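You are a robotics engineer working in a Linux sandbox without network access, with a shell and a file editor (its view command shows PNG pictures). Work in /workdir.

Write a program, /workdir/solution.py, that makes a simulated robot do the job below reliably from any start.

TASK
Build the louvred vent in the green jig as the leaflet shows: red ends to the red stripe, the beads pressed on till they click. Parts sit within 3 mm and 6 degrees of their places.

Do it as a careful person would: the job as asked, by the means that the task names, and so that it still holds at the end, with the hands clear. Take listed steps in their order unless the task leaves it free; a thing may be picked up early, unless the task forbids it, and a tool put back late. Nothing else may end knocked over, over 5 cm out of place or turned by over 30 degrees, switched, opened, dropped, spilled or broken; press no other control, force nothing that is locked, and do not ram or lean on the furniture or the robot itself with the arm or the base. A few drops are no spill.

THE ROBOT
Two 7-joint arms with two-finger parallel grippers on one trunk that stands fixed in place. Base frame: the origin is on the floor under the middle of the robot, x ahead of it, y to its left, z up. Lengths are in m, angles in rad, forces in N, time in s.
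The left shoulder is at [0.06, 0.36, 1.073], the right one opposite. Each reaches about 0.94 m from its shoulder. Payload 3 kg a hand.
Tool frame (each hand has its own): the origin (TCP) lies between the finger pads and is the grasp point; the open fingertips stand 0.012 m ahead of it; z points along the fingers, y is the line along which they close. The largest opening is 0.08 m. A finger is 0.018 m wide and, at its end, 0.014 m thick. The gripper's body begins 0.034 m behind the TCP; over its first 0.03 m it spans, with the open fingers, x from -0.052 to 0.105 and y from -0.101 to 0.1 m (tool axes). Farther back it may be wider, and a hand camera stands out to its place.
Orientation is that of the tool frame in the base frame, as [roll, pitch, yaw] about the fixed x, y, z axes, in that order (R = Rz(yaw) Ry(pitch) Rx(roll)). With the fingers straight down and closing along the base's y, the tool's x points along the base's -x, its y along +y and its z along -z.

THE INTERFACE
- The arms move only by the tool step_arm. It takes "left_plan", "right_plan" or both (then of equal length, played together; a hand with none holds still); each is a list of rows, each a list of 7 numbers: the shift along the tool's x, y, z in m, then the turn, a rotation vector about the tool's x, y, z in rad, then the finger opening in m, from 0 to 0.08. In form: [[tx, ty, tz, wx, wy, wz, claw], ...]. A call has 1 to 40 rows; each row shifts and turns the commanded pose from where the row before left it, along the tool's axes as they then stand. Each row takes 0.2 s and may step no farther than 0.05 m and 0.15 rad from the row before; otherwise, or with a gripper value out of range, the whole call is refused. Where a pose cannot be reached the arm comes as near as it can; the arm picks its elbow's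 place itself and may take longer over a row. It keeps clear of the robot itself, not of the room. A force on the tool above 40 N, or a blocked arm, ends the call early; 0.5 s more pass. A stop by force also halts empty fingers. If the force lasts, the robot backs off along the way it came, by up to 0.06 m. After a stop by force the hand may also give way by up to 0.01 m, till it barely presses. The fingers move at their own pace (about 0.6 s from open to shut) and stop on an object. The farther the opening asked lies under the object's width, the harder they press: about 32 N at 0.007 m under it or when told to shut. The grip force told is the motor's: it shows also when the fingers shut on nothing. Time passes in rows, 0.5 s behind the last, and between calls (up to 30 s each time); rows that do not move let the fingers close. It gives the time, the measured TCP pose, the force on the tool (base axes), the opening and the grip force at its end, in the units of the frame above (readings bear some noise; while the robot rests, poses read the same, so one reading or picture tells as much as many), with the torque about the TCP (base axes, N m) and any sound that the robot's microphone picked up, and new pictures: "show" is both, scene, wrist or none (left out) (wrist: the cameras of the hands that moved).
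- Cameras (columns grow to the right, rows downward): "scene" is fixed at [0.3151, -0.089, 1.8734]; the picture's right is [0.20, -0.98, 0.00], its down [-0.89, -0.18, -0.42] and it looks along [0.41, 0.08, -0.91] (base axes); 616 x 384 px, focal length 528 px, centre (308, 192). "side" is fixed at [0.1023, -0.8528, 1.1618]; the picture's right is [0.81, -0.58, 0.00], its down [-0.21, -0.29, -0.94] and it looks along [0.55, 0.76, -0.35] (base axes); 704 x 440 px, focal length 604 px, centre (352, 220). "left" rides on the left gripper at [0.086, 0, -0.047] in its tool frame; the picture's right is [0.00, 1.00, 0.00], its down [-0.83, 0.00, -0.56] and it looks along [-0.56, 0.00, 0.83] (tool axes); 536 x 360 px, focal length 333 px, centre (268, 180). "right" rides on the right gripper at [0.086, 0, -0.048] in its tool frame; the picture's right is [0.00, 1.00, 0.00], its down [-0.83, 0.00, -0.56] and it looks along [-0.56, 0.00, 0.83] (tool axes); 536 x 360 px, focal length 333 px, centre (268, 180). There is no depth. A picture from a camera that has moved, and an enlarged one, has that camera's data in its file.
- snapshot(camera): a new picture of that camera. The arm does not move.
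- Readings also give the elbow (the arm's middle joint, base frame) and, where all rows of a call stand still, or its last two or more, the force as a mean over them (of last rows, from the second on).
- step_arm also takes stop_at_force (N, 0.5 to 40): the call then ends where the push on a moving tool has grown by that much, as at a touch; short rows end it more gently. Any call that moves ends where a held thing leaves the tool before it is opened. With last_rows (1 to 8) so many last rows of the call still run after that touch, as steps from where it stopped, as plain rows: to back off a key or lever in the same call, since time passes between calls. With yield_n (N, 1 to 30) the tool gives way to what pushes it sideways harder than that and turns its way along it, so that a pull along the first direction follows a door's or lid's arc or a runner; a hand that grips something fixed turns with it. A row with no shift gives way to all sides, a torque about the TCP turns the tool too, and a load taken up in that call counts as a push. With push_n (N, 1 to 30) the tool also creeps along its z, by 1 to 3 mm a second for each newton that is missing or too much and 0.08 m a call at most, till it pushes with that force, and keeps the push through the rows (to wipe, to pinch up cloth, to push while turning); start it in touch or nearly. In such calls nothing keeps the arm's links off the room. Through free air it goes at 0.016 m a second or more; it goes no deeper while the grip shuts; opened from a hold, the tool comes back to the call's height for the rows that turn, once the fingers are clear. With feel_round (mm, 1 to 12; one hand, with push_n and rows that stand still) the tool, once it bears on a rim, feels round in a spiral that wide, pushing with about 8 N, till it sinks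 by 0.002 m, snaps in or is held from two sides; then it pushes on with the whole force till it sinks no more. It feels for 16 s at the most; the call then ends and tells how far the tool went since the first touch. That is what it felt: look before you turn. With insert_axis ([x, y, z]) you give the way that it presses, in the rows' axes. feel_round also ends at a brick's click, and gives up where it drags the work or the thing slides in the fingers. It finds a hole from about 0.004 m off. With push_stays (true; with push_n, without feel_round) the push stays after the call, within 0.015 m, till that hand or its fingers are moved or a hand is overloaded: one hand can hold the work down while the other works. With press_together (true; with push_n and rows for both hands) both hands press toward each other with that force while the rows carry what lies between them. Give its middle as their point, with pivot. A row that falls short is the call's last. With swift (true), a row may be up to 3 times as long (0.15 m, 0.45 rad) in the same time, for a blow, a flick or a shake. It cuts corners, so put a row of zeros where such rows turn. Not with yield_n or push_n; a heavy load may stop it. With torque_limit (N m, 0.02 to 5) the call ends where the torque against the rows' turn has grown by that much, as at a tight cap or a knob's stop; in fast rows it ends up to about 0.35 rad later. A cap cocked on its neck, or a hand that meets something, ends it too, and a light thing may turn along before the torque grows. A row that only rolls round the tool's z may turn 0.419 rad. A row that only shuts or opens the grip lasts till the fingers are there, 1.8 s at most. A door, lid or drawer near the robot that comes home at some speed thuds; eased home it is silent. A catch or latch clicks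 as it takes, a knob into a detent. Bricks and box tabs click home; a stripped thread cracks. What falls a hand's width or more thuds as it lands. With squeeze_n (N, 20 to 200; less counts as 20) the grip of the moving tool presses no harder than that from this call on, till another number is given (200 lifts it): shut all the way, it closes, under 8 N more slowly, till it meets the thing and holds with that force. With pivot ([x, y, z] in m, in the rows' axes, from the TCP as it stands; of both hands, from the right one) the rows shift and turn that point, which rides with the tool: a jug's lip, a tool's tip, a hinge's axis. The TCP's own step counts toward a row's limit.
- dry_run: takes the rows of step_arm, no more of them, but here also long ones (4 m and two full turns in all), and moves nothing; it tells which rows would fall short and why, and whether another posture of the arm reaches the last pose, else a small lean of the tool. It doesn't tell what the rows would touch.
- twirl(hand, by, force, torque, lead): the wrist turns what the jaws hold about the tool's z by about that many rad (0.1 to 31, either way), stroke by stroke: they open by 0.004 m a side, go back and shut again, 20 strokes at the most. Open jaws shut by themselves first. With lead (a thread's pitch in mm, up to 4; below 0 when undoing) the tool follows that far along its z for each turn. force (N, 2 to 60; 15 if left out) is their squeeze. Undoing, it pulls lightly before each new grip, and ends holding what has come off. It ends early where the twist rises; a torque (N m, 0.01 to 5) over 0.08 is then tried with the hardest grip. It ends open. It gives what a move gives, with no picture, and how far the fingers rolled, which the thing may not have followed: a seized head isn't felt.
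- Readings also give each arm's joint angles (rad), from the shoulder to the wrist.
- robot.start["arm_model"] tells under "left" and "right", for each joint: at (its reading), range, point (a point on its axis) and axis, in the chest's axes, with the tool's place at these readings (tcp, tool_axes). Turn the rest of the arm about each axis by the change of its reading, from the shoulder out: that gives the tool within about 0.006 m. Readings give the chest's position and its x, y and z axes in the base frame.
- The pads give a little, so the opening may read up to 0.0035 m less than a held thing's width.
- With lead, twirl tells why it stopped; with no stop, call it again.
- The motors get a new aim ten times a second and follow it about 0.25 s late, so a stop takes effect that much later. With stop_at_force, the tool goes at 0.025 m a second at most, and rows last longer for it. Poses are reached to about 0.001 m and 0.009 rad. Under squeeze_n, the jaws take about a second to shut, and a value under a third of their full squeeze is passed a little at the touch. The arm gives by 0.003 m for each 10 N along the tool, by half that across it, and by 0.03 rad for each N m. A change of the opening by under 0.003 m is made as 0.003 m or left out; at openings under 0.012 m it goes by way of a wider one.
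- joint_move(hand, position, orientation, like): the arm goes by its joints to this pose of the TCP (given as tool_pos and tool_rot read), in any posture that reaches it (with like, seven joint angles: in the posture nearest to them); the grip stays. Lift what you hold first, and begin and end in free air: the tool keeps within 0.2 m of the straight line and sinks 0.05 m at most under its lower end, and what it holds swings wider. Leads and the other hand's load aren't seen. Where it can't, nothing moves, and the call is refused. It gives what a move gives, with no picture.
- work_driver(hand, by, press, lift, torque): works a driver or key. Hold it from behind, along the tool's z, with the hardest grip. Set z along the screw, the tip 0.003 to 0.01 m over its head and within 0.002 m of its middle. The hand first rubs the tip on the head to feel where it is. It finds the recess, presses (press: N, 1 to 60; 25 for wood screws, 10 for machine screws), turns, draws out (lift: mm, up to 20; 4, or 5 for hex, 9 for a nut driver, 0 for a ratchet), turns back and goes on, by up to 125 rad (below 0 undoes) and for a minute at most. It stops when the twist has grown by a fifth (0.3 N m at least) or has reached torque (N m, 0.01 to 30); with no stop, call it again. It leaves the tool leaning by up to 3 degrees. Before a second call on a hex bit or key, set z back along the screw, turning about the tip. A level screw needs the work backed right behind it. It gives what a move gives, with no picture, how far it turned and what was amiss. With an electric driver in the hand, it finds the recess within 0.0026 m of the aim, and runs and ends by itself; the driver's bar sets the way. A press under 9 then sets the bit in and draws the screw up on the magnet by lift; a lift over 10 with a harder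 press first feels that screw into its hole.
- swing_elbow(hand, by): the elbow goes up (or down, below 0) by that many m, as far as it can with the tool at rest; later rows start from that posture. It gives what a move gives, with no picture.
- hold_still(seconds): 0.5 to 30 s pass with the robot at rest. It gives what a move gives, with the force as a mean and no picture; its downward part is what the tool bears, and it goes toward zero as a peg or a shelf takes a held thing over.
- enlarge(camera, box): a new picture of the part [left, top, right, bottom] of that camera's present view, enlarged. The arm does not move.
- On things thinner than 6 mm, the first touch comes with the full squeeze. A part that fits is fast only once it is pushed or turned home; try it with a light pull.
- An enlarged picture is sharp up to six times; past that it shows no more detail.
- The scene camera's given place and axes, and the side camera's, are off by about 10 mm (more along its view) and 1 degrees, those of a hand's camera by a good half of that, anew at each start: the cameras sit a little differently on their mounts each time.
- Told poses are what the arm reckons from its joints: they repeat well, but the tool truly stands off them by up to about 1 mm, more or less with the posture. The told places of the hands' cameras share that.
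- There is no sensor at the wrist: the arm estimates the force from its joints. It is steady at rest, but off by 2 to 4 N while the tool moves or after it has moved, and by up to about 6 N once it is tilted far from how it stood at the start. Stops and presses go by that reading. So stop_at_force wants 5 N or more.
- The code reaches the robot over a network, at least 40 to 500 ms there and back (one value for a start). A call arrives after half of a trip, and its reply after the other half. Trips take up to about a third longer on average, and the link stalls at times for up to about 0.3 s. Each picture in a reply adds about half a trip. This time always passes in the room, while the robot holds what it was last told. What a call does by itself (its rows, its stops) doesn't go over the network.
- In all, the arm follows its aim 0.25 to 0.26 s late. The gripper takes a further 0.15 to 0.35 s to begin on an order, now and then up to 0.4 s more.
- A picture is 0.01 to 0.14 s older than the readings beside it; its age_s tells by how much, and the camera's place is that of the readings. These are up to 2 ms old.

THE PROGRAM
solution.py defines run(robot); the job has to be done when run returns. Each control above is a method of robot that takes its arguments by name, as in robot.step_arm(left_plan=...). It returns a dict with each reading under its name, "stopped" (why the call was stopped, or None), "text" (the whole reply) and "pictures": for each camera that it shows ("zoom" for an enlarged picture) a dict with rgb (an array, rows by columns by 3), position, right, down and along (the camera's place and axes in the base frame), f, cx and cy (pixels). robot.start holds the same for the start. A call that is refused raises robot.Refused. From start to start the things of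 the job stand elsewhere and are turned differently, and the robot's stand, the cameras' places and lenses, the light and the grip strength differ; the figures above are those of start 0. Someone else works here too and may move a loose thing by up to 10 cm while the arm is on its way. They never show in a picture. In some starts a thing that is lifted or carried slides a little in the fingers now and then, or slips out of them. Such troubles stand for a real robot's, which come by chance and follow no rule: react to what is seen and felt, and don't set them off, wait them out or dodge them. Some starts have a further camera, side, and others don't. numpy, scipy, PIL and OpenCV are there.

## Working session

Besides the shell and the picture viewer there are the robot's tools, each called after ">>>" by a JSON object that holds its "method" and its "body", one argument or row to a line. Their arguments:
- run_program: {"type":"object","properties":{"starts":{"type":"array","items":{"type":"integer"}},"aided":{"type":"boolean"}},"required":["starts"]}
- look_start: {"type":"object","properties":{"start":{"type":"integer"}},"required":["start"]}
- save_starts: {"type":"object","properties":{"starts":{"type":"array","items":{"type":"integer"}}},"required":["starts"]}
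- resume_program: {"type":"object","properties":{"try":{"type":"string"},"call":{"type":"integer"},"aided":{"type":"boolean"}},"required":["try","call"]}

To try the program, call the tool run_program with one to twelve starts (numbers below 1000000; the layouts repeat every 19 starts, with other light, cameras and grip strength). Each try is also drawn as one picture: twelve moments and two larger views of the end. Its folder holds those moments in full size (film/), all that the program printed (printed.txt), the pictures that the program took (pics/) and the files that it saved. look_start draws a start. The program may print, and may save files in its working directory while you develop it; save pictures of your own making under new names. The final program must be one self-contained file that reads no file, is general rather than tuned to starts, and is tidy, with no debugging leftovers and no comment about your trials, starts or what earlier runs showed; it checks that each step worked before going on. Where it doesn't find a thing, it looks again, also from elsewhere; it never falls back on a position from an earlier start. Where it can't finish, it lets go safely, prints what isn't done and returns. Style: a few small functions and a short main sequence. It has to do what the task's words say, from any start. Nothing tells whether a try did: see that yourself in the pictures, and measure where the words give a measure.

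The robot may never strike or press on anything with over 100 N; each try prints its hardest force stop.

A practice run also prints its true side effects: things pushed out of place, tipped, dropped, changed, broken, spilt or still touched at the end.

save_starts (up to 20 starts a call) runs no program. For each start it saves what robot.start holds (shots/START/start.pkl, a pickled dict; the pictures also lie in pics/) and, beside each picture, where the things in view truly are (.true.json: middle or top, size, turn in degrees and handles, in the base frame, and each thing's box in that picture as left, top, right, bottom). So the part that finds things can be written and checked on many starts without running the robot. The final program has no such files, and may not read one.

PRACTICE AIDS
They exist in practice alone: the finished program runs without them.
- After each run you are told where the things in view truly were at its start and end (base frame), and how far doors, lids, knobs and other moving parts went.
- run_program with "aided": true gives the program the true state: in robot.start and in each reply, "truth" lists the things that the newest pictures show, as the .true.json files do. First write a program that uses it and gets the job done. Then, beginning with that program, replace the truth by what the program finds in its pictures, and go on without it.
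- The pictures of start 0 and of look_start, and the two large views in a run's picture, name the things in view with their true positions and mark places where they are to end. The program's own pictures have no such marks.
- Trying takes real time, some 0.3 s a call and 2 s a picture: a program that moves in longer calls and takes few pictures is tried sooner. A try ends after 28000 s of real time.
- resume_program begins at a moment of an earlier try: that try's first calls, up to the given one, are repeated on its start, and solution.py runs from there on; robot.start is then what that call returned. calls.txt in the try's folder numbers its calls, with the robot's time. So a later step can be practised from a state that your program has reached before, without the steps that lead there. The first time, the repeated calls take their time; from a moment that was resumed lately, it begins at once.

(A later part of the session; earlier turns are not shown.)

>>> {"method": "run_program", "body": {
  "starts": [0,2,3,4]
}}

```text
start 0: the program did not end by itself; ended at 541 s after 272 calls; force stops 0; side effects: none; picture: runs/020_start0/film.png
truly, at the start (base frame, m): near stile middle [0.811, -0.19, 0.751], turned -170.0 degrees; far stile middle [0.755, -0.275, 0.751], turned 1.0 degrees; end rail middle [0.906, 0.091, 0.747], turned 36.0 degrees; end rail middle [0.81, 0.398, 0.747], turned -30.0 degrees; louvre slat middle [0.655, 0.455, 0.751], turned -90.0 degrees; louvre slat middle [0.655, 0.419, 0.751], turned -90.0 degrees; louvre slat middle [0.655, 0.383, 0.751], turned -90.0 degrees; louvre slat middle [0.655, 0.347, 0.751], turned -90.0 degrees; louvre slat middle [0.655, 0.311, 0.751], turned -90.0 degrees; louvre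 slat middle [0.655, 0.275, 0.751], turned -90.0 degrees; face bead middle [0.72, -0.322, 0.728], turned 0.0 degrees; face bead middle [0.788, -0.459, 0.728], turned 36.0 degrees
truly, at the end (base frame, m): near stile middle [0.622, 0.051, 0.761], turned -90.0 degrees; far stile middle [0.798, 0.051, 0.761], turned -90.0 degrees; end rail middle [0.709, -0.084, 0.757], turned 90.0 degrees; end rail middle [0.71, 0.184, 0.757], turned -90.0 degrees; louvre slat middle [0.71, 0.141, 0.76], turned -90.0 degrees; louvre slat middle [0.711, 0.105, 0.76], turned -90.0 degrees; louvre slat middle [0.711, 0.069, 0.76], turned -90.0 degrees; louvre slat middle [0.709, 0.033, 0.785], turned 103.0 degrees; louvre slat middle [0.655, 0.311, 0.751], turned -90.0 degrees; louvre slat middle [0.655, 0.275, 0.751], turned -90.0 degrees; face bead middle [0.72, -0.322, 0.728], turned 0.0 degrees; face bead middle [0.788, -0.459, 0.728], turned 36.0 degrees
ht err [-1.70 -0.17 -0.47 | 0.08 -0.01 0.10] kept 15/15, 1/1
[154]   in [0.97 0.62 0.64 | 0.10 0.13 -0.18] short 0.0 [ 0.3 -4.1  4.6]
[160]   inspect 0.82 [0.97 -0.47 -0.11 | 0.80 -0.04 -0.11]
[160] == step 5 t=318
[160] pick left slat -25/0/-/20 skew 0 open 26
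[163]   seen 0.93 [1.66 0.07 -0.15 | 0.03 0.05 -0.06]
[169]   measure 0.90 err [-2.10 -0.42 -0.13 | -0.00 0.04 -0.04] in hand [-0.70 0.89 0.08 | -0.16 0.21 -0.02]
[171]   sight err [-1.89 -0.35 -0.39 | 0.06 0.02 0.07] kept 18/18, 2/2
[172]   lined up [0.30 0.06 -0.45 | -0.20 -0.06 0.04]
[173]   started [0.13 0.09 44.51 | 0.21 0.04 0.10] [-2.1 -1.7  2.4]
[174]   sight err [-1.91 -0.46 -0.38 | 0.09 -0.01 0.11] kept 15/15, 1/1
[175]   in [0.37 0.23 0.97 | 0.21 0.07 0.05] short 0.0 [-2.8 -4.8  7.3]
[181]   inspect 0.78 [0.37 -0.64 -0.02 | 2.25 0.02 -0.08]
[181] == step 6 t=356
[181] pick left slat -12/0/-/16 skew 0 open 18
[184]   seen 0.95 [2.08 -0.17 0.03 | 0.16 0.21 0.12]
[190]   measure 0.91 err [-1.27 -0.58 0.11 | 0.00 -0.03 -0.03] in hand [-0.48 0.63 0.47 | -0.01 0.00 -0.01]
[193]   sight err [-1.26 -0.41 -0.14 | 0.03 -0.05 -0.02] kept 20/20, 2/2
[194]   lined up [0.81 0.69 -0.02 | 0.03 -0.16 0.17]
[195]   started [0.14 -3.53 44.78 | -0.07 -0.01 0.12] [-1.9 -1.1  2.4]
[196]   sight err [-1.18 -0.27 -0.20 | 0.05 -0.11 0.00] kept 17/17, 1/1
[197]    ! ['stopped in row 5 (left hand): touch']
[197]   in [0.41 -3.27 36.54 | -0.23 0.01 -0.15] short 28.0 [-0.9 -3.5  1.4]
[203]    ! ['stopped in row 31 (right hand): touch']
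[203]   pushed right from 36.6 to 1.1 [-0.4 -1.9 -1.1]
[209]   inspect 0.98 [5.92 -0.56 -0.18 | 0.69 0.67 -0.33]
Looking again: the slat is not in its place.
[226] parts 12
[226] pick left slat -12/0/-/16 skew 0 open 18
[228]   seen 0.93 [1.06 0.03 -0.07 | 0.06 0.02 0.07]
[234]   measure 0.86 err [-1.51 -0.63 -0.10 | -0.02 -0.02 -0.03] in hand [0.09 0.93 0.22 | -0.17 0.17 0.07]
[236]   sight err [-1.65 -0.47 -0.08 | 0.00 -0.03 0.02] kept 19/19, 2/2
[237]   lined up [-0.40 -0.21 -0.05 | -0.10 -0.24 -0.10]
[238]   started [-0.38 -4.10 48.09 | 0.20 -0.04 -0.07] [-0.3 -4.7  4.9]
[239]   sight err [-1.64 -0.17 -0.25 | 0.02 -0.05 0.06] kept 18/18, 1/1
[240]    ! ['stopped in row 3 (left hand): touch']
[240]   in [-0.21 -3.74 48.42 | -0.08 -0.18 -0.13] short 28.0 [-0.7 -2.3  1.4]
[247]    ! ['stopped in row 29 (right hand): touch']
[247]   pushed right from 48.8 to 19.5 [ 3.  -1.5  2. ]
[252]   inspect 0.11 [-2.72 -4.71 17.67 | 1.29 3.27 5.46]
Looking again: the slat is not where it was put.

start 2: the program ran to its end; ended at 739 s after 353 calls; force stops 0; side effects: none; picture: runs/020_start2/film.png
truly, at the start (base frame, m): near stile middle [0.824, -0.358, 0.751], turned -9.0 degrees; far stile middle [0.79, -0.443, 0.751], turned -2.0 degrees; end rail middle [0.787, 0.251, 0.747], turned -3.0 degrees; end rail middle [0.843, 0.037, 0.747], turned 178.0 degrees; louvre slat middle [0.655, 0.255, 0.751], turned -90.0 degrees; louvre slat middle [0.655, 0.219, 0.751], turned -90.0 degrees; louvre slat middle [0.655, 0.183, 0.751], turned -90.0 degrees; louvre slat middle [0.655, 0.147, 0.751], turned -90.0 degrees; louvre slat middle [0.655, 0.111, 0.751], turned -90.0 degrees; louvre slat middle [0.655, 0.075, 0.751], turned -90.0 degrees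; face bead middle [0.73, -0.517, 0.728], turned -9.0 degrees; face bead middle [0.696, -0.648, 0.728], turned 177.0 degrees
truly, at the end (base frame, m): near stile middle [0.622, -0.15, 0.761], turned -90.0 degrees; far stile middle [0.798, -0.15, 0.761], turned -90.0 degrees; end rail middle [0.71, -0.016, 0.757], turned 90.0 degrees; end rail middle [0.71, -0.284, 0.757], turned 90.0 degrees; louvre slat middle [0.709, -0.059, 0.76], turned 90.0 degrees; louvre slat middle [0.709, -0.095, 0.76], turned -90.0 degrees; louvre slat middle [0.712, -0.131, 0.76], turned -90.0 degrees; louvre slat middle [0.712, -0.167, 0.76], turned -90.0 degrees; louvre slat middle [0.711, -0.203, 0.76], turned -90.0 degrees; louvre slat middle [0.711, -0.239, 0.76], turned -90.0 degrees; face bead middle [0.802, -0.15, 0.789], turned 90.0 degrees; face bead middle [0.618, -0.15, 0.789], turned -90.0 degrees
ort 16.0 [2.3 0.6 2.6]
[271]    ! ['stopped in row 19 (right hand): touch']
[271]   pushed right from 15.4 to 1.1 [ 1.3 -2.5  1.3]
[276]   inspect 0.91 [0.00 -0.44 0.05 | 0.69 -0.44 0.12]
[276] == step 9 t=578
[276] pick right slat -25/0/-/26 skew 0 open 34
[279]   seen 0.95 [0.07 -0.45 -0.38 | 0.06 0.06 0.07]
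[286]   measure 0.90 err [0.84 0.68 -0.47 | 0.06 -0.12 -0.15] in hand [-0.27 -0.70 0.68 | -0.13 0.08 0.23]
[288]   sight err [1.08 0.89 -0.60 | 0.08 -0.22 -0.09] kept 19/19, 2/2
[289]   lined up [-0.04 0.38 -0.92 | 0.01 -0.23 0.08]
[290]   started [0.29 -3.56 43.61 | 0.02 -0.47 0.37] [ 0.7 -2.1  0.6]
[291]   sight err [1.22 0.54 -0.53 | 0.03 -0.22 -0.09] kept 15/16, 1/1
[292]    ! ['stopped in row 5 (right hand): touch']
[292]   in [0.50 -3.08 35.38 | 0.02 -0.44 0.09] short 30.0 [ 1.6 -2.9 -0.5]
[296]    ! ['stopped in row 30 (right hand): touch']
[296]   pushed right from 36.1 to 0.7 [ 1.1 -1.4  0. ]
[302]   inspect 0.97 [0.00 -0.73 -0.47 | 1.18 -0.16 -0.16]
[302] == step 10 t=632
[302] pick right bead 38/0/+/8 skew 0 open 60
[305]   seen 0.95 [0.11 0.49 -0.29 | 0.00 0.04 0.06]
[311]   measure 0.88 err [0.72 2.18 0.56 | 0.30 0.14 -0.13] in hand [-0.06 0.05 -0.51 | 0.00 0.05 0.13]
[313]   sight err [0.98 2.78 0.61 | 0.56 0.12 -0.21] kept 22/22, 4/4
[314]   lined up [0.27 0.56 -1.32 | -0.01 -0.40 0.18]
[315]   started [0.07 0.86 0.28 | -0.01 -0.40 0.18] [-0.6 -0.7  6.6]
[316]   sight err [0.83 3.05 0.52 | 0.78 0.09 -0.28] kept 22/22, 4/4
[316]   in [0.11 0.98 0.05 | 0.05 -0.62 0.22] short 0.0 [-0.6 -0.7  6.6]
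[323]   inspect 0.85 [-0.34 0.26 0.58 | 1.34 -0.57 0.04]
[325]    ! ['heard: snap', 'stopped in row 16 (right hand): touch']
[325]   pushed right from 2.1 to 0.8 [-0.2  0.4  1.5]
[327] == step 11 t=684
[327] pick right bead 38/0/+/8 skew 0 open 60
[330]   seen 0.95 [0.26 0.25 -0.41 | 0.00 0.06 0.02]
[337]   measure 0.88 err [1.41 2.07 0.19 | 0.43 -0.01 0.10] in hand [-0.42 -0.00 -0.09 | 0.01 0.06 -0.06]
[339]   sight err [1.63 2.06 -0.07 | 0.58 -0.04 0.09] kept 22/22, 4/4
[340]   lined up [0.05 0.59 -0.02 | 0.19 -0.29 -0.41]
[341]   started [-0.25 0.66 0.59 | -0.05 -0.29 -0.41] [-3.   1.5  6.8]
[342]   sight err [1.75 2.32 -0.28 | 0.69 -0.05 0.12] kept 22/22, 4/4
[342]   in [-0.24 0.58 0.66 | -0.06 -0.40 -0.43] short 0.0 [-3.   1.5  6.8]
[348]   inspect 0.85 [-0.29 0.54 0.48 | -0.89 -0.37 -0.27]
[352]    ! ['heard: snap', 'stopped in row 15 (left hand): touch']
[352]   pushed left from 1.5 to 0.4 [-0.4 -3.   2.8]
[353] == step 12 t=739
[353] END

start 3: the program ran to its end; ended at 739 s after 325 calls; force stops 0; side effects: none; picture: runs/020_start3/film.png
truly, at the start (base frame, m): near stile middle [0.727, -0.265, 0.751], turned -16.0 degrees; far stile middle [0.685, -0.364, 0.751], turned 2.0 degrees; end rail middle [0.694, 0.416, 0.747], turned -103.0 degrees; end rail middle [0.915, 0.201, 0.747], turned -162.0 degrees; louvre slat middle [0.655, 0.355, 0.751], turned -90.0 degrees; louvre slat middle [0.655, 0.319, 0.751], turned -90.0 degrees; louvre slat middle [0.655, 0.283, 0.751], turned -90.0 degrees; louvre slat middle [0.655, 0.247, 0.751], turned -90.0 degrees; louvre slat middle [0.655, 0.211, 0.751], turned -90.0 degrees; louvre slat middle [0.655, 0.175, 0.751], turned -90.0 degrees; face bead middle [0.776, -0.457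, 0.728], turned -6.0 degrees; face bead middle [0.742, -0.551, 0.728], turned 9.0 degrees
truly, at the end (base frame, m): near stile middle [0.622, -0.049, 0.761], turned -90.0 degrees; far stile middle [0.798, -0.049, 0.761], turned -90.0 degrees; end rail middle [0.71, 0.084, 0.757], turned -90.0 degrees; end rail middle [0.71, -0.184, 0.757], turned -90.0 degrees; louvre slat middle [0.709, 0.041, 0.76], turned -90.0 degrees; louvre slat middle [0.709, 0.005, 0.76], turned -90.0 degrees; louvre slat middle [0.709, -0.031, 0.76], turned -90.0 degrees; louvre slat middle [0.709, -0.067, 0.76], turned 90.0 degrees; louvre slat middle [0.71, -0.103, 0.76], turned -90.0 degrees; louvre slat middle [0.71, -0.139, 0.76], turned -90.0 degrees; face bead middle [0.802, -0.049, 0.789], turned 90.0 degrees; face bead middle [0.618, -0.049, 0.789], turned 90.0 degrees
ouch']
[247]   pushed right from 18.3 to 1.4 [-1.2  0.1 -0.8]
[252]   inspect 0.97 [0.00 -0.39 -0.40 | 0.27 -0.16 0.09]
[252] == step 9 t=570
[252] pick right slat -25/-10/-/27 skew 0 open 34
[254]   seen 0.95 [0.87 0.59 -0.31 | -0.00 0.04 0.01]
[260]   measure 0.86 err [1.98 0.12 -0.49 | -0.07 -0.16 -0.16] in hand [1.24 -0.24 0.36 | 0.15 0.01 -0.05]
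[262]   sight err [1.60 0.47 -0.23 | 0.04 -0.13 -0.11] kept 19/19, 2/2
[263]   lined up [-0.35 -0.25 0.19 | -0.02 0.44 -0.10]
[264]   started [-0.24 -3.96 43.93 | 0.18 0.22 0.04] [-0.2  0.  -0.9]
[265]   sight err [1.93 0.49 -0.29 | 0.04 -0.18 -0.10] kept 16/16, 1/1
[266]   in [0.31 -3.07 33.41 | 0.21 0.09 -0.18] short 32.0 [-2.4 -4.4  4.5]
[270]    ! ['stopped in row 27 (right hand): touch']
[270]   pushed right from 33.6 to 1.2 [-1.5  0.3 -1.7]
[275]   inspect 0.97 [0.00 -0.36 -0.25 | 0.12 -0.08 0.01]
[275] == step 10 t=625
[275] pick right bead 38/10/+/10 skew 0 open 60
[277]   seen 0.96 [-0.02 1.06 -0.51 | -0.00 0.00 -0.04]
[284]   measure 0.71 err [0.15 2.00 0.27 | 0.22 0.10 0.05] in hand [0.89 0.33 -0.09 | 0.06 -0.34 -0.04]
[286]   sight err [0.15 2.07 0.64 | 0.33 0.15 -0.01] kept 17/17, 4/4
[287]   lined up [-0.05 -0.31 -0.50 | -0.35 -0.30 0.45]
[288]   started [0.26 0.07 0.96 | -0.13 -0.36 0.23] [-2.2 -2.1  3.9]
[289]   sight err [-0.02 1.91 0.30 | 0.43 0.16 -0.04] kept 17/17, 4/4
[289]   in [0.68 0.16 0.88 | -0.11 -0.45 0.28] short 0.0 [-2.2 -2.1  3.9]
[295]   inspect 0.89 [-0.45 -0.18 0.56 | 0.39 -0.42 -0.06]
[297]    ! ['heard: snap', 'stopped in row 17 (right hand): touch']
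[297]   pushed right from 1.7 to 2.2 [-1.3 -1.9  1.9]
[298] == step 11 t=678
[298] pick right bead -38/0/-/8 skew 0 open 60
[301]   seen 0.95 [-0.85 -1.09 -0.40 | 0.00 -0.02 -0.01]
[308]   measure 0.86 err [0.62 2.55 0.08 | 0.34 -0.00 0.09] in hand [0.57 -0.27 0.49 | 0.00 0.02 -0.07]
[310]   sight err [0.70 2.58 0.03 | 0.45 -0.02 0.11] kept 19/19, 3/3
[311]   lined up [0.15 -0.84 -0.01 | -0.16 -0.05 -0.02]
[312]   started [0.75 -0.81 1.19 | 0.08 -0.05 -0.02] [-1.3 -1.7  4.6]
[313]   sight err [0.97 2.63 -0.03 | 0.60 0.01 0.13] kept 19/19, 3/3
[313]   in [0.62 -0.51 0.94 | 0.11 0.10 -0.02] short 0.0 [-1.3 -1.7  4.6]
[319]   inspect 0.92 [0.41 -0.70 0.54 | -1.12 0.31 0.19]
[321]    ! ['stopped in row 16 (right hand): touch']
[321]   pushed right from 1.3 to 1.7 [ 0.5 -2.   0.7]
[324]    ! ['heard: snap', 'stopped in row 18 (right hand): touch']
[324]   pushed right from 1.3 to 0.7 [-1.9 -2.1  0.9]
[325] == step 12 t=739
[325] END

start 4: the program did not end by itself; ended at 333 s after 183 calls; force stops 0; side effects: none; picture: runs/020_start4/film.png
truly, at the start (base frame, m): near stile middle [0.772, -0.287, 0.751], turned 4.0 degrees; far stile middle [0.711, -0.42, 0.751], turned -3.0 degrees; end rail middle [0.855, 0.039, 0.747], turned 19.0 degrees; end rail middle [0.686, 0.411, 0.747], turned -144.0 degrees; louvre slat middle [0.655, 0.305, 0.751], turned -90.0 degrees; louvre slat middle [0.655, 0.269, 0.751], turned -90.0 degrees; louvre slat middle [0.655, 0.233, 0.751], turned -90.0 degrees; louvre slat middle [0.655, 0.197, 0.751], turned -90.0 degrees; louvre slat middle [0.655, 0.161, 0.751], turned -90.0 degrees; louvre slat middle [0.655, 0.125, 0.751], turned -90.0 degrees; face bead middle [0.751, -0.611, 0.728], turned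 -56.0 degrees; face bead middle [0.701, -0.357, 0.728], turned -176.0 degrees
truly, at the end (base frame, m): near stile middle [0.622, -0.099, 0.761], turned -90.0 degrees; far stile middle [0.798, -0.1, 0.761], turned -90.0 degrees; end rail middle [0.71, -0.234, 0.757], turned 90.0 degrees; end rail middle [0.71, 0.035, 0.757], turned -90.0 degrees; louvre slat middle [0.7, -0.03, 0.766], turned -165.0 degrees; louvre slat middle [0.655, 0.269, 0.751], turned -90.0 degrees; louvre slat middle [0.655, 0.233, 0.751], turned -90.0 degrees; louvre slat middle [0.655, 0.197, 0.751], turned -90.0 degrees; louvre slat middle [0.655, 0.161, 0.751], turned -90.0 degrees; louvre slat middle [0.655, 0.125, 0.751], turned -90.0 degrees; face bead middle [0.751, -0.611, 0.728], turned -56.0 degrees; face bead middle [0.701, -0.357, 0.728], turned -176.0 degrees
0.15 0.11 0.02]
[88] == step 2 t=168
[88] pick left end rail 25/0/+/17 skew 0 open 44
[91]   seen 0.85 [-0.36 -0.48 -0.42 | -0.03 -0.05 0.18]
[97]   measure 0.78 err [-0.66 -0.15 0.54 | -0.00 0.05 -0.22] in hand [-0.66 -0.48 -0.39 | -0.01 -0.43 -0.10]
[99]   sight err [-0.66 0.08 0.37 | 0.05 0.09 -0.20] kept 20/20, 4/4
[100]   lined up [-0.52 -0.98 0.05 | -0.23 0.12 -0.19]
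[101]   started [0.25 -1.08 38.89 | 0.00 -0.08 0.31] [ 1.9 -1.9 -1.8]
[102]   sight err [-1.16 0.33 0.57 | 0.14 0.10 -0.13] kept 19/19, 2/2
[103]   in [-0.24 -0.27 -1.26 | 0.01 -0.28 0.14] short 0.0 [2.1 0.9 0. ]
[109]   inspect 0.96 [-0.25 -0.63 -1.00 | -1.28 -0.12 0.07]
[109] == step 3 t=204
[109] pick left end rail 62/20/+/29 skew 0 open 44
[111]   seen 0.87 [-0.34 -1.62 -0.30 | 0.01 0.06 0.05]
[117]   measure 0.92 err [-1.28 -0.49 0.26 | -0.00 0.11 -0.10] in hand [-0.79 -0.22 0.14 | 0.11 0.21 -0.09]
[119]   sight err [-1.04 -0.14 0.02 | 0.07 0.10 -0.15] kept 27/27, 4/4
[120]   lined up [-0.79 -0.89 0.15 | 0.06 0.16 0.28]
[121]   started [-1.08 -0.85 39.36 | 0.14 0.14 0.15] [ 1.   0.5 -0.1]
[122]   sight err [-1.00 0.06 -0.22 | 0.08 0.09 -0.19] kept 20/23, 2/2
[123]   in [-0.74 -0.24 0.50 | 0.24 0.01 0.15] short 0.0 [1.  0.3 2.9]
[129]   inspect 0.96 [-0.74 0.31 -0.68 | -0.97 -0.06 -0.19]
[129] == step 4 t=236
[129] pick left slat -25/-10/-/27 skew 0 open 26
[131]   seen 0.96 [0.89 -0.36 -0.43 | -0.12 0.03 -0.23]
[137]   measure 0.81 err [-1.76 0.64 0.10 | 0.08 0.02 -0.09] in hand [-0.07 0.16 0.77 | -0.49 0.08 -0.35]
[139]   sight err [-1.82 0.65 -0.09 | 0.17 0.08 -0.07] kept 23/23, 2/2
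[140]   lined up [-8.18 3.70 -3.06 | -0.21 -0.11 0.05]
[141]   started [-7.06 4.56 45.46 | -0.02 0.44 -0.14] [ 2.  -1.6  8. ]
[142]   sight err [-1.89 0.77 -0.09 | 0.22 0.10 -0.06] kept 9/21, 0/1
[145]   measure 0.87 err [-1.60 0.80 -0.35 | 0.18 0.03 -0.13] in hand [-0.11 1.02 -0.67 | 0.45 0.45 -0.09]
[147]   sight err [-1.82 0.70 -0.11 | 0.22 0.04 -0.10] kept 24/24, 1/1
[148]   lined up [-5.65 2.74 -1.93 | 0.03 0.12 0.31]
[149]   started [-4.43 4.10 45.80 | 0.05 0.32 -0.23] [ 0.4 -1.6  6.7]
[150]   sight err [-2.02 0.71 0.04 | 0.23 0.10 -0.07] kept 22/22, 0/0
[151]    ! ['stopped in row 7 (left hand): touch']
[151]   in [-1.01 3.33 31.04 | 0.27 -0.13 -0.00] short 0.0 [ 2.  -0.8  1.9]
[158]    ! ['stopped in row 28 (right hand): touch']
[158]   pushed right from 31.2 to -2.9 [ 0.5 -1.5  4.5]
[163]   inspect 0.17 [-14.07 -15.85 -11.62 | 9.14 -5.29 -0.43]
Looking again: the slat is not where it was put.
```

```bash
cd /workdir; wc -l src/*.py dev/*.py; cat build.sh; cat dev/cfg.json; tail -30 runs/020_start0/printed.txt; echo ------; tail -30 runs/020_start4/printed.txt
```

```text
  216 src/a_geometry.py
  268 src/b_vision.py
  192 src/c_motion.py
  141 src/d_finding.py
  137 src/e_planning.py
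  267 src/f_building.py
   43 dev/base0.py
   36 dev/env.py
   35 dev/ld.py
   17 dev/m_main.py
    6 dev/m_survey.py
   15 dev/m_x.py
   38 dev/shapefit.py
   75 dev/tail.py
    8 dev/truth.py
 1494 total
#!/bin/bash
# usage: build.sh main.py
cd /workdir; cat src/*.py dev/tail.py $1 > solution.py; python3 -m py_compile solution.py
{"until":12}
[175]   in [0.37 0.23 0.97 | 0.21 0.07 0.05] short 0.0 [-2.8 -4.8  7.3]
[181]   inspect 0.78 [0.37 -0.64 -0.02 | 2.25 0.02 -0.08]
[181] == step 6 t=356
[181] pick left slat -12/0/-/16 skew 0 open 18
[184]   seen 0.95 [2.08 -0.17 0.03 | 0.16 0.21 0.12]
[190]   measure 0.91 err [-1.27 -0.58 0.11 | 0.00 -0.03 -0.03] in hand [-0.48 0.63 0.47 | -0.01 0.00 -0.01]
[193]   sight err [-1.26 -0.41 -0.14 | 0.03 -0.05 -0.02] kept 20/20, 2/2
[194]   lined up [0.81 0.69 -0.02 | 0.03 -0.16 0.17]
[195]   started [0.14 -3.53 44.78 | -0.07 -0.01 0.12] [-1.9 -1.1  2.4]
[196]   sight err [-1.18 -0.27 -0.20 | 0.05 -0.11 0.00] kept 17/17, 1/1
[197]    ! ['stopped in row 5 (left hand): touch']
[197]   in [0.41 -3.27 36.54 | -0.23 0.01 -0.15] short 28.0 [-0.9 -3.5  1.4]
[203]    ! ['stopped in row 31 (right hand): touch']
[203]   pushed right from 36.6 to 1.1 [-0.4 -1.9 -1.1]
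[209]   inspect 0.98 [5.92 -0.56 -0.18 | 0.69 0.67 -0.33]
Looking again: the slat is not in its place.
[226] parts 12
[226] pick left slat -12/0/-/16 skew 0 open 18
[228]   seen 0.93 [1.06 0.03 -0.07 | 0.06 0.02 0.07]
[234]   measure 0.86 err [-1.51 -0.63 -0.10 | -0.02 -0.02 -0.03] in hand [0.09 0.93 0.22 | -0.17 0.17 0.07]
[236]   sight err [-1.65 -0.47 -0.08 | 0.00 -0.03 0.02] kept 19/19, 2/2
[237]   lined up [-0.40 -0.21 -0.05 | -0.10 -0.24 -0.10]
[238]   started [-0.38 -4.10 48.09 | 0.20 -0.04 -0.07] [-0.3 -4.7  4.9]
[239]   sight err [-1.64 -0.17 -0.25 | 0.02 -0.05 0.06] kept 18/18, 1/1
[240]    ! ['stopped in row 3 (left hand): touch']
[240]   in [-0.21 -3.74 48.42 | -0.08 -0.18 -0.13] short 28.0 [-0.7 -2.3  1.4]
[247]    ! ['stopped in row 29 (right hand): touch']
[247]   pushed right from 48.8 to 19.5 [ 3.  -1.5  2. ]
[252]   inspect 0.11 [-2.72 -4.71 17.67 | 1.29 3.27 5.46]
Looking again: the slat is not where it was put.
------
[109]   inspect 0.96 [-0.25 -0.63 -1.00 | -1.28 -0.12 0.07]
[109] == step 3 t=204
[109] pick left end rail 62/20/+/29 skew 0 open 44
[111]   seen 0.87 [-0.34 -1.62 -0.30 | 0.01 0.06 0.05]
[117]   measure 0.92 err [-1.28 -0.49 0.26 | -0.00 0.11 -0.10] in hand [-0.79 -0.22 0.14 | 0.11 0.21 -0.09]
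[119]   sight err [-1.04 -0.14 0.02 | 0.07 0.10 -0.15] kept 27/27, 4/4
[120]   lined up [-0.79 -0.89 0.15 | 0.06 0.16 0.28]
[121]   started [-1.08 -0.85 39.36 | 0.14 0.14 0.15] [ 1.   0.5 -0.1]
[122]   sight err [-1.00 0.06 -0.22 | 0.08 0.09 -0.19] kept 20/23, 2/2
[123]   in [-0.74 -0.24 0.50 | 0.24 0.01 0.15] short 0.0 [1.  0.3 2.9]
[129]   inspect 0.96 [-0.74 0.31 -0.68 | -0.97 -0.06 -0.19]
[129] == step 4 t=236
[129] pick left slat -25/-10/-/27 skew 0 open 26
[131]   seen 0.96 [0.89 -0.36 -0.43 | -0.12 0.03 -0.23]
[137]   measure 0.81 err [-1.76 0.64 0.10 | 0.08 0.02 -0.09] in hand [-0.07 0.16 0.77 | -0.49 0.08 -0.35]
[139]   sight err [-1.82 0.65 -0.09 | 0.17 0.08 -0.07] kept 23/23, 2/2
[140]   lined up [-8.18 3.70 -3.06 | -0.21 -0.11 0.05]
[141]   started [-7.06 4.56 45.46 | -0.02 0.44 -0.14] [ 2.  -1.6  8. ]
[142]   sight err [-1.89 0.77 -0.09 | 0.22 0.10 -0.06] kept 9/21, 0/1
[145]   measure 0.87 err [-1.60 0.80 -0.35 | 0.18 0.03 -0.13] in hand [-0.11 1.02 -0.67 | 0.45 0.45 -0.09]
[147]   sight err [-1.82 0.70 -0.11 | 0.22 0.04 -0.10] kept 24/24, 1/1
[148]   lined up [-5.65 2.74 -1.93 | 0.03 0.12 0.31]
[149]   started [-4.43 4.10 45.80 | 0.05 0.32 -0.23] [ 0.4 -1.6  6.7]
[150]   sight err [-2.02 0.71 0.04 | 0.23 0.10 -0.07] kept 22/22, 0/0
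[151]    ! ['stopped in row 7 (left hand): touch']
[151]   in [-1.01 3.33 31.04 | 0.27 -0.13 -0.00] short 0.0 [ 2.  -0.8  1.9]
[158]    ! ['stopped in row 28 (right hand): touch']
[158]   pushed right from 31.2 to -2.9 [ 0.5 -1.5  4.5]
[163]   inspect 0.17 [-14.07 -15.85 -11.62 | 9.14 -5.29 -0.43]
Looking again: the slat is not where it was put.
```

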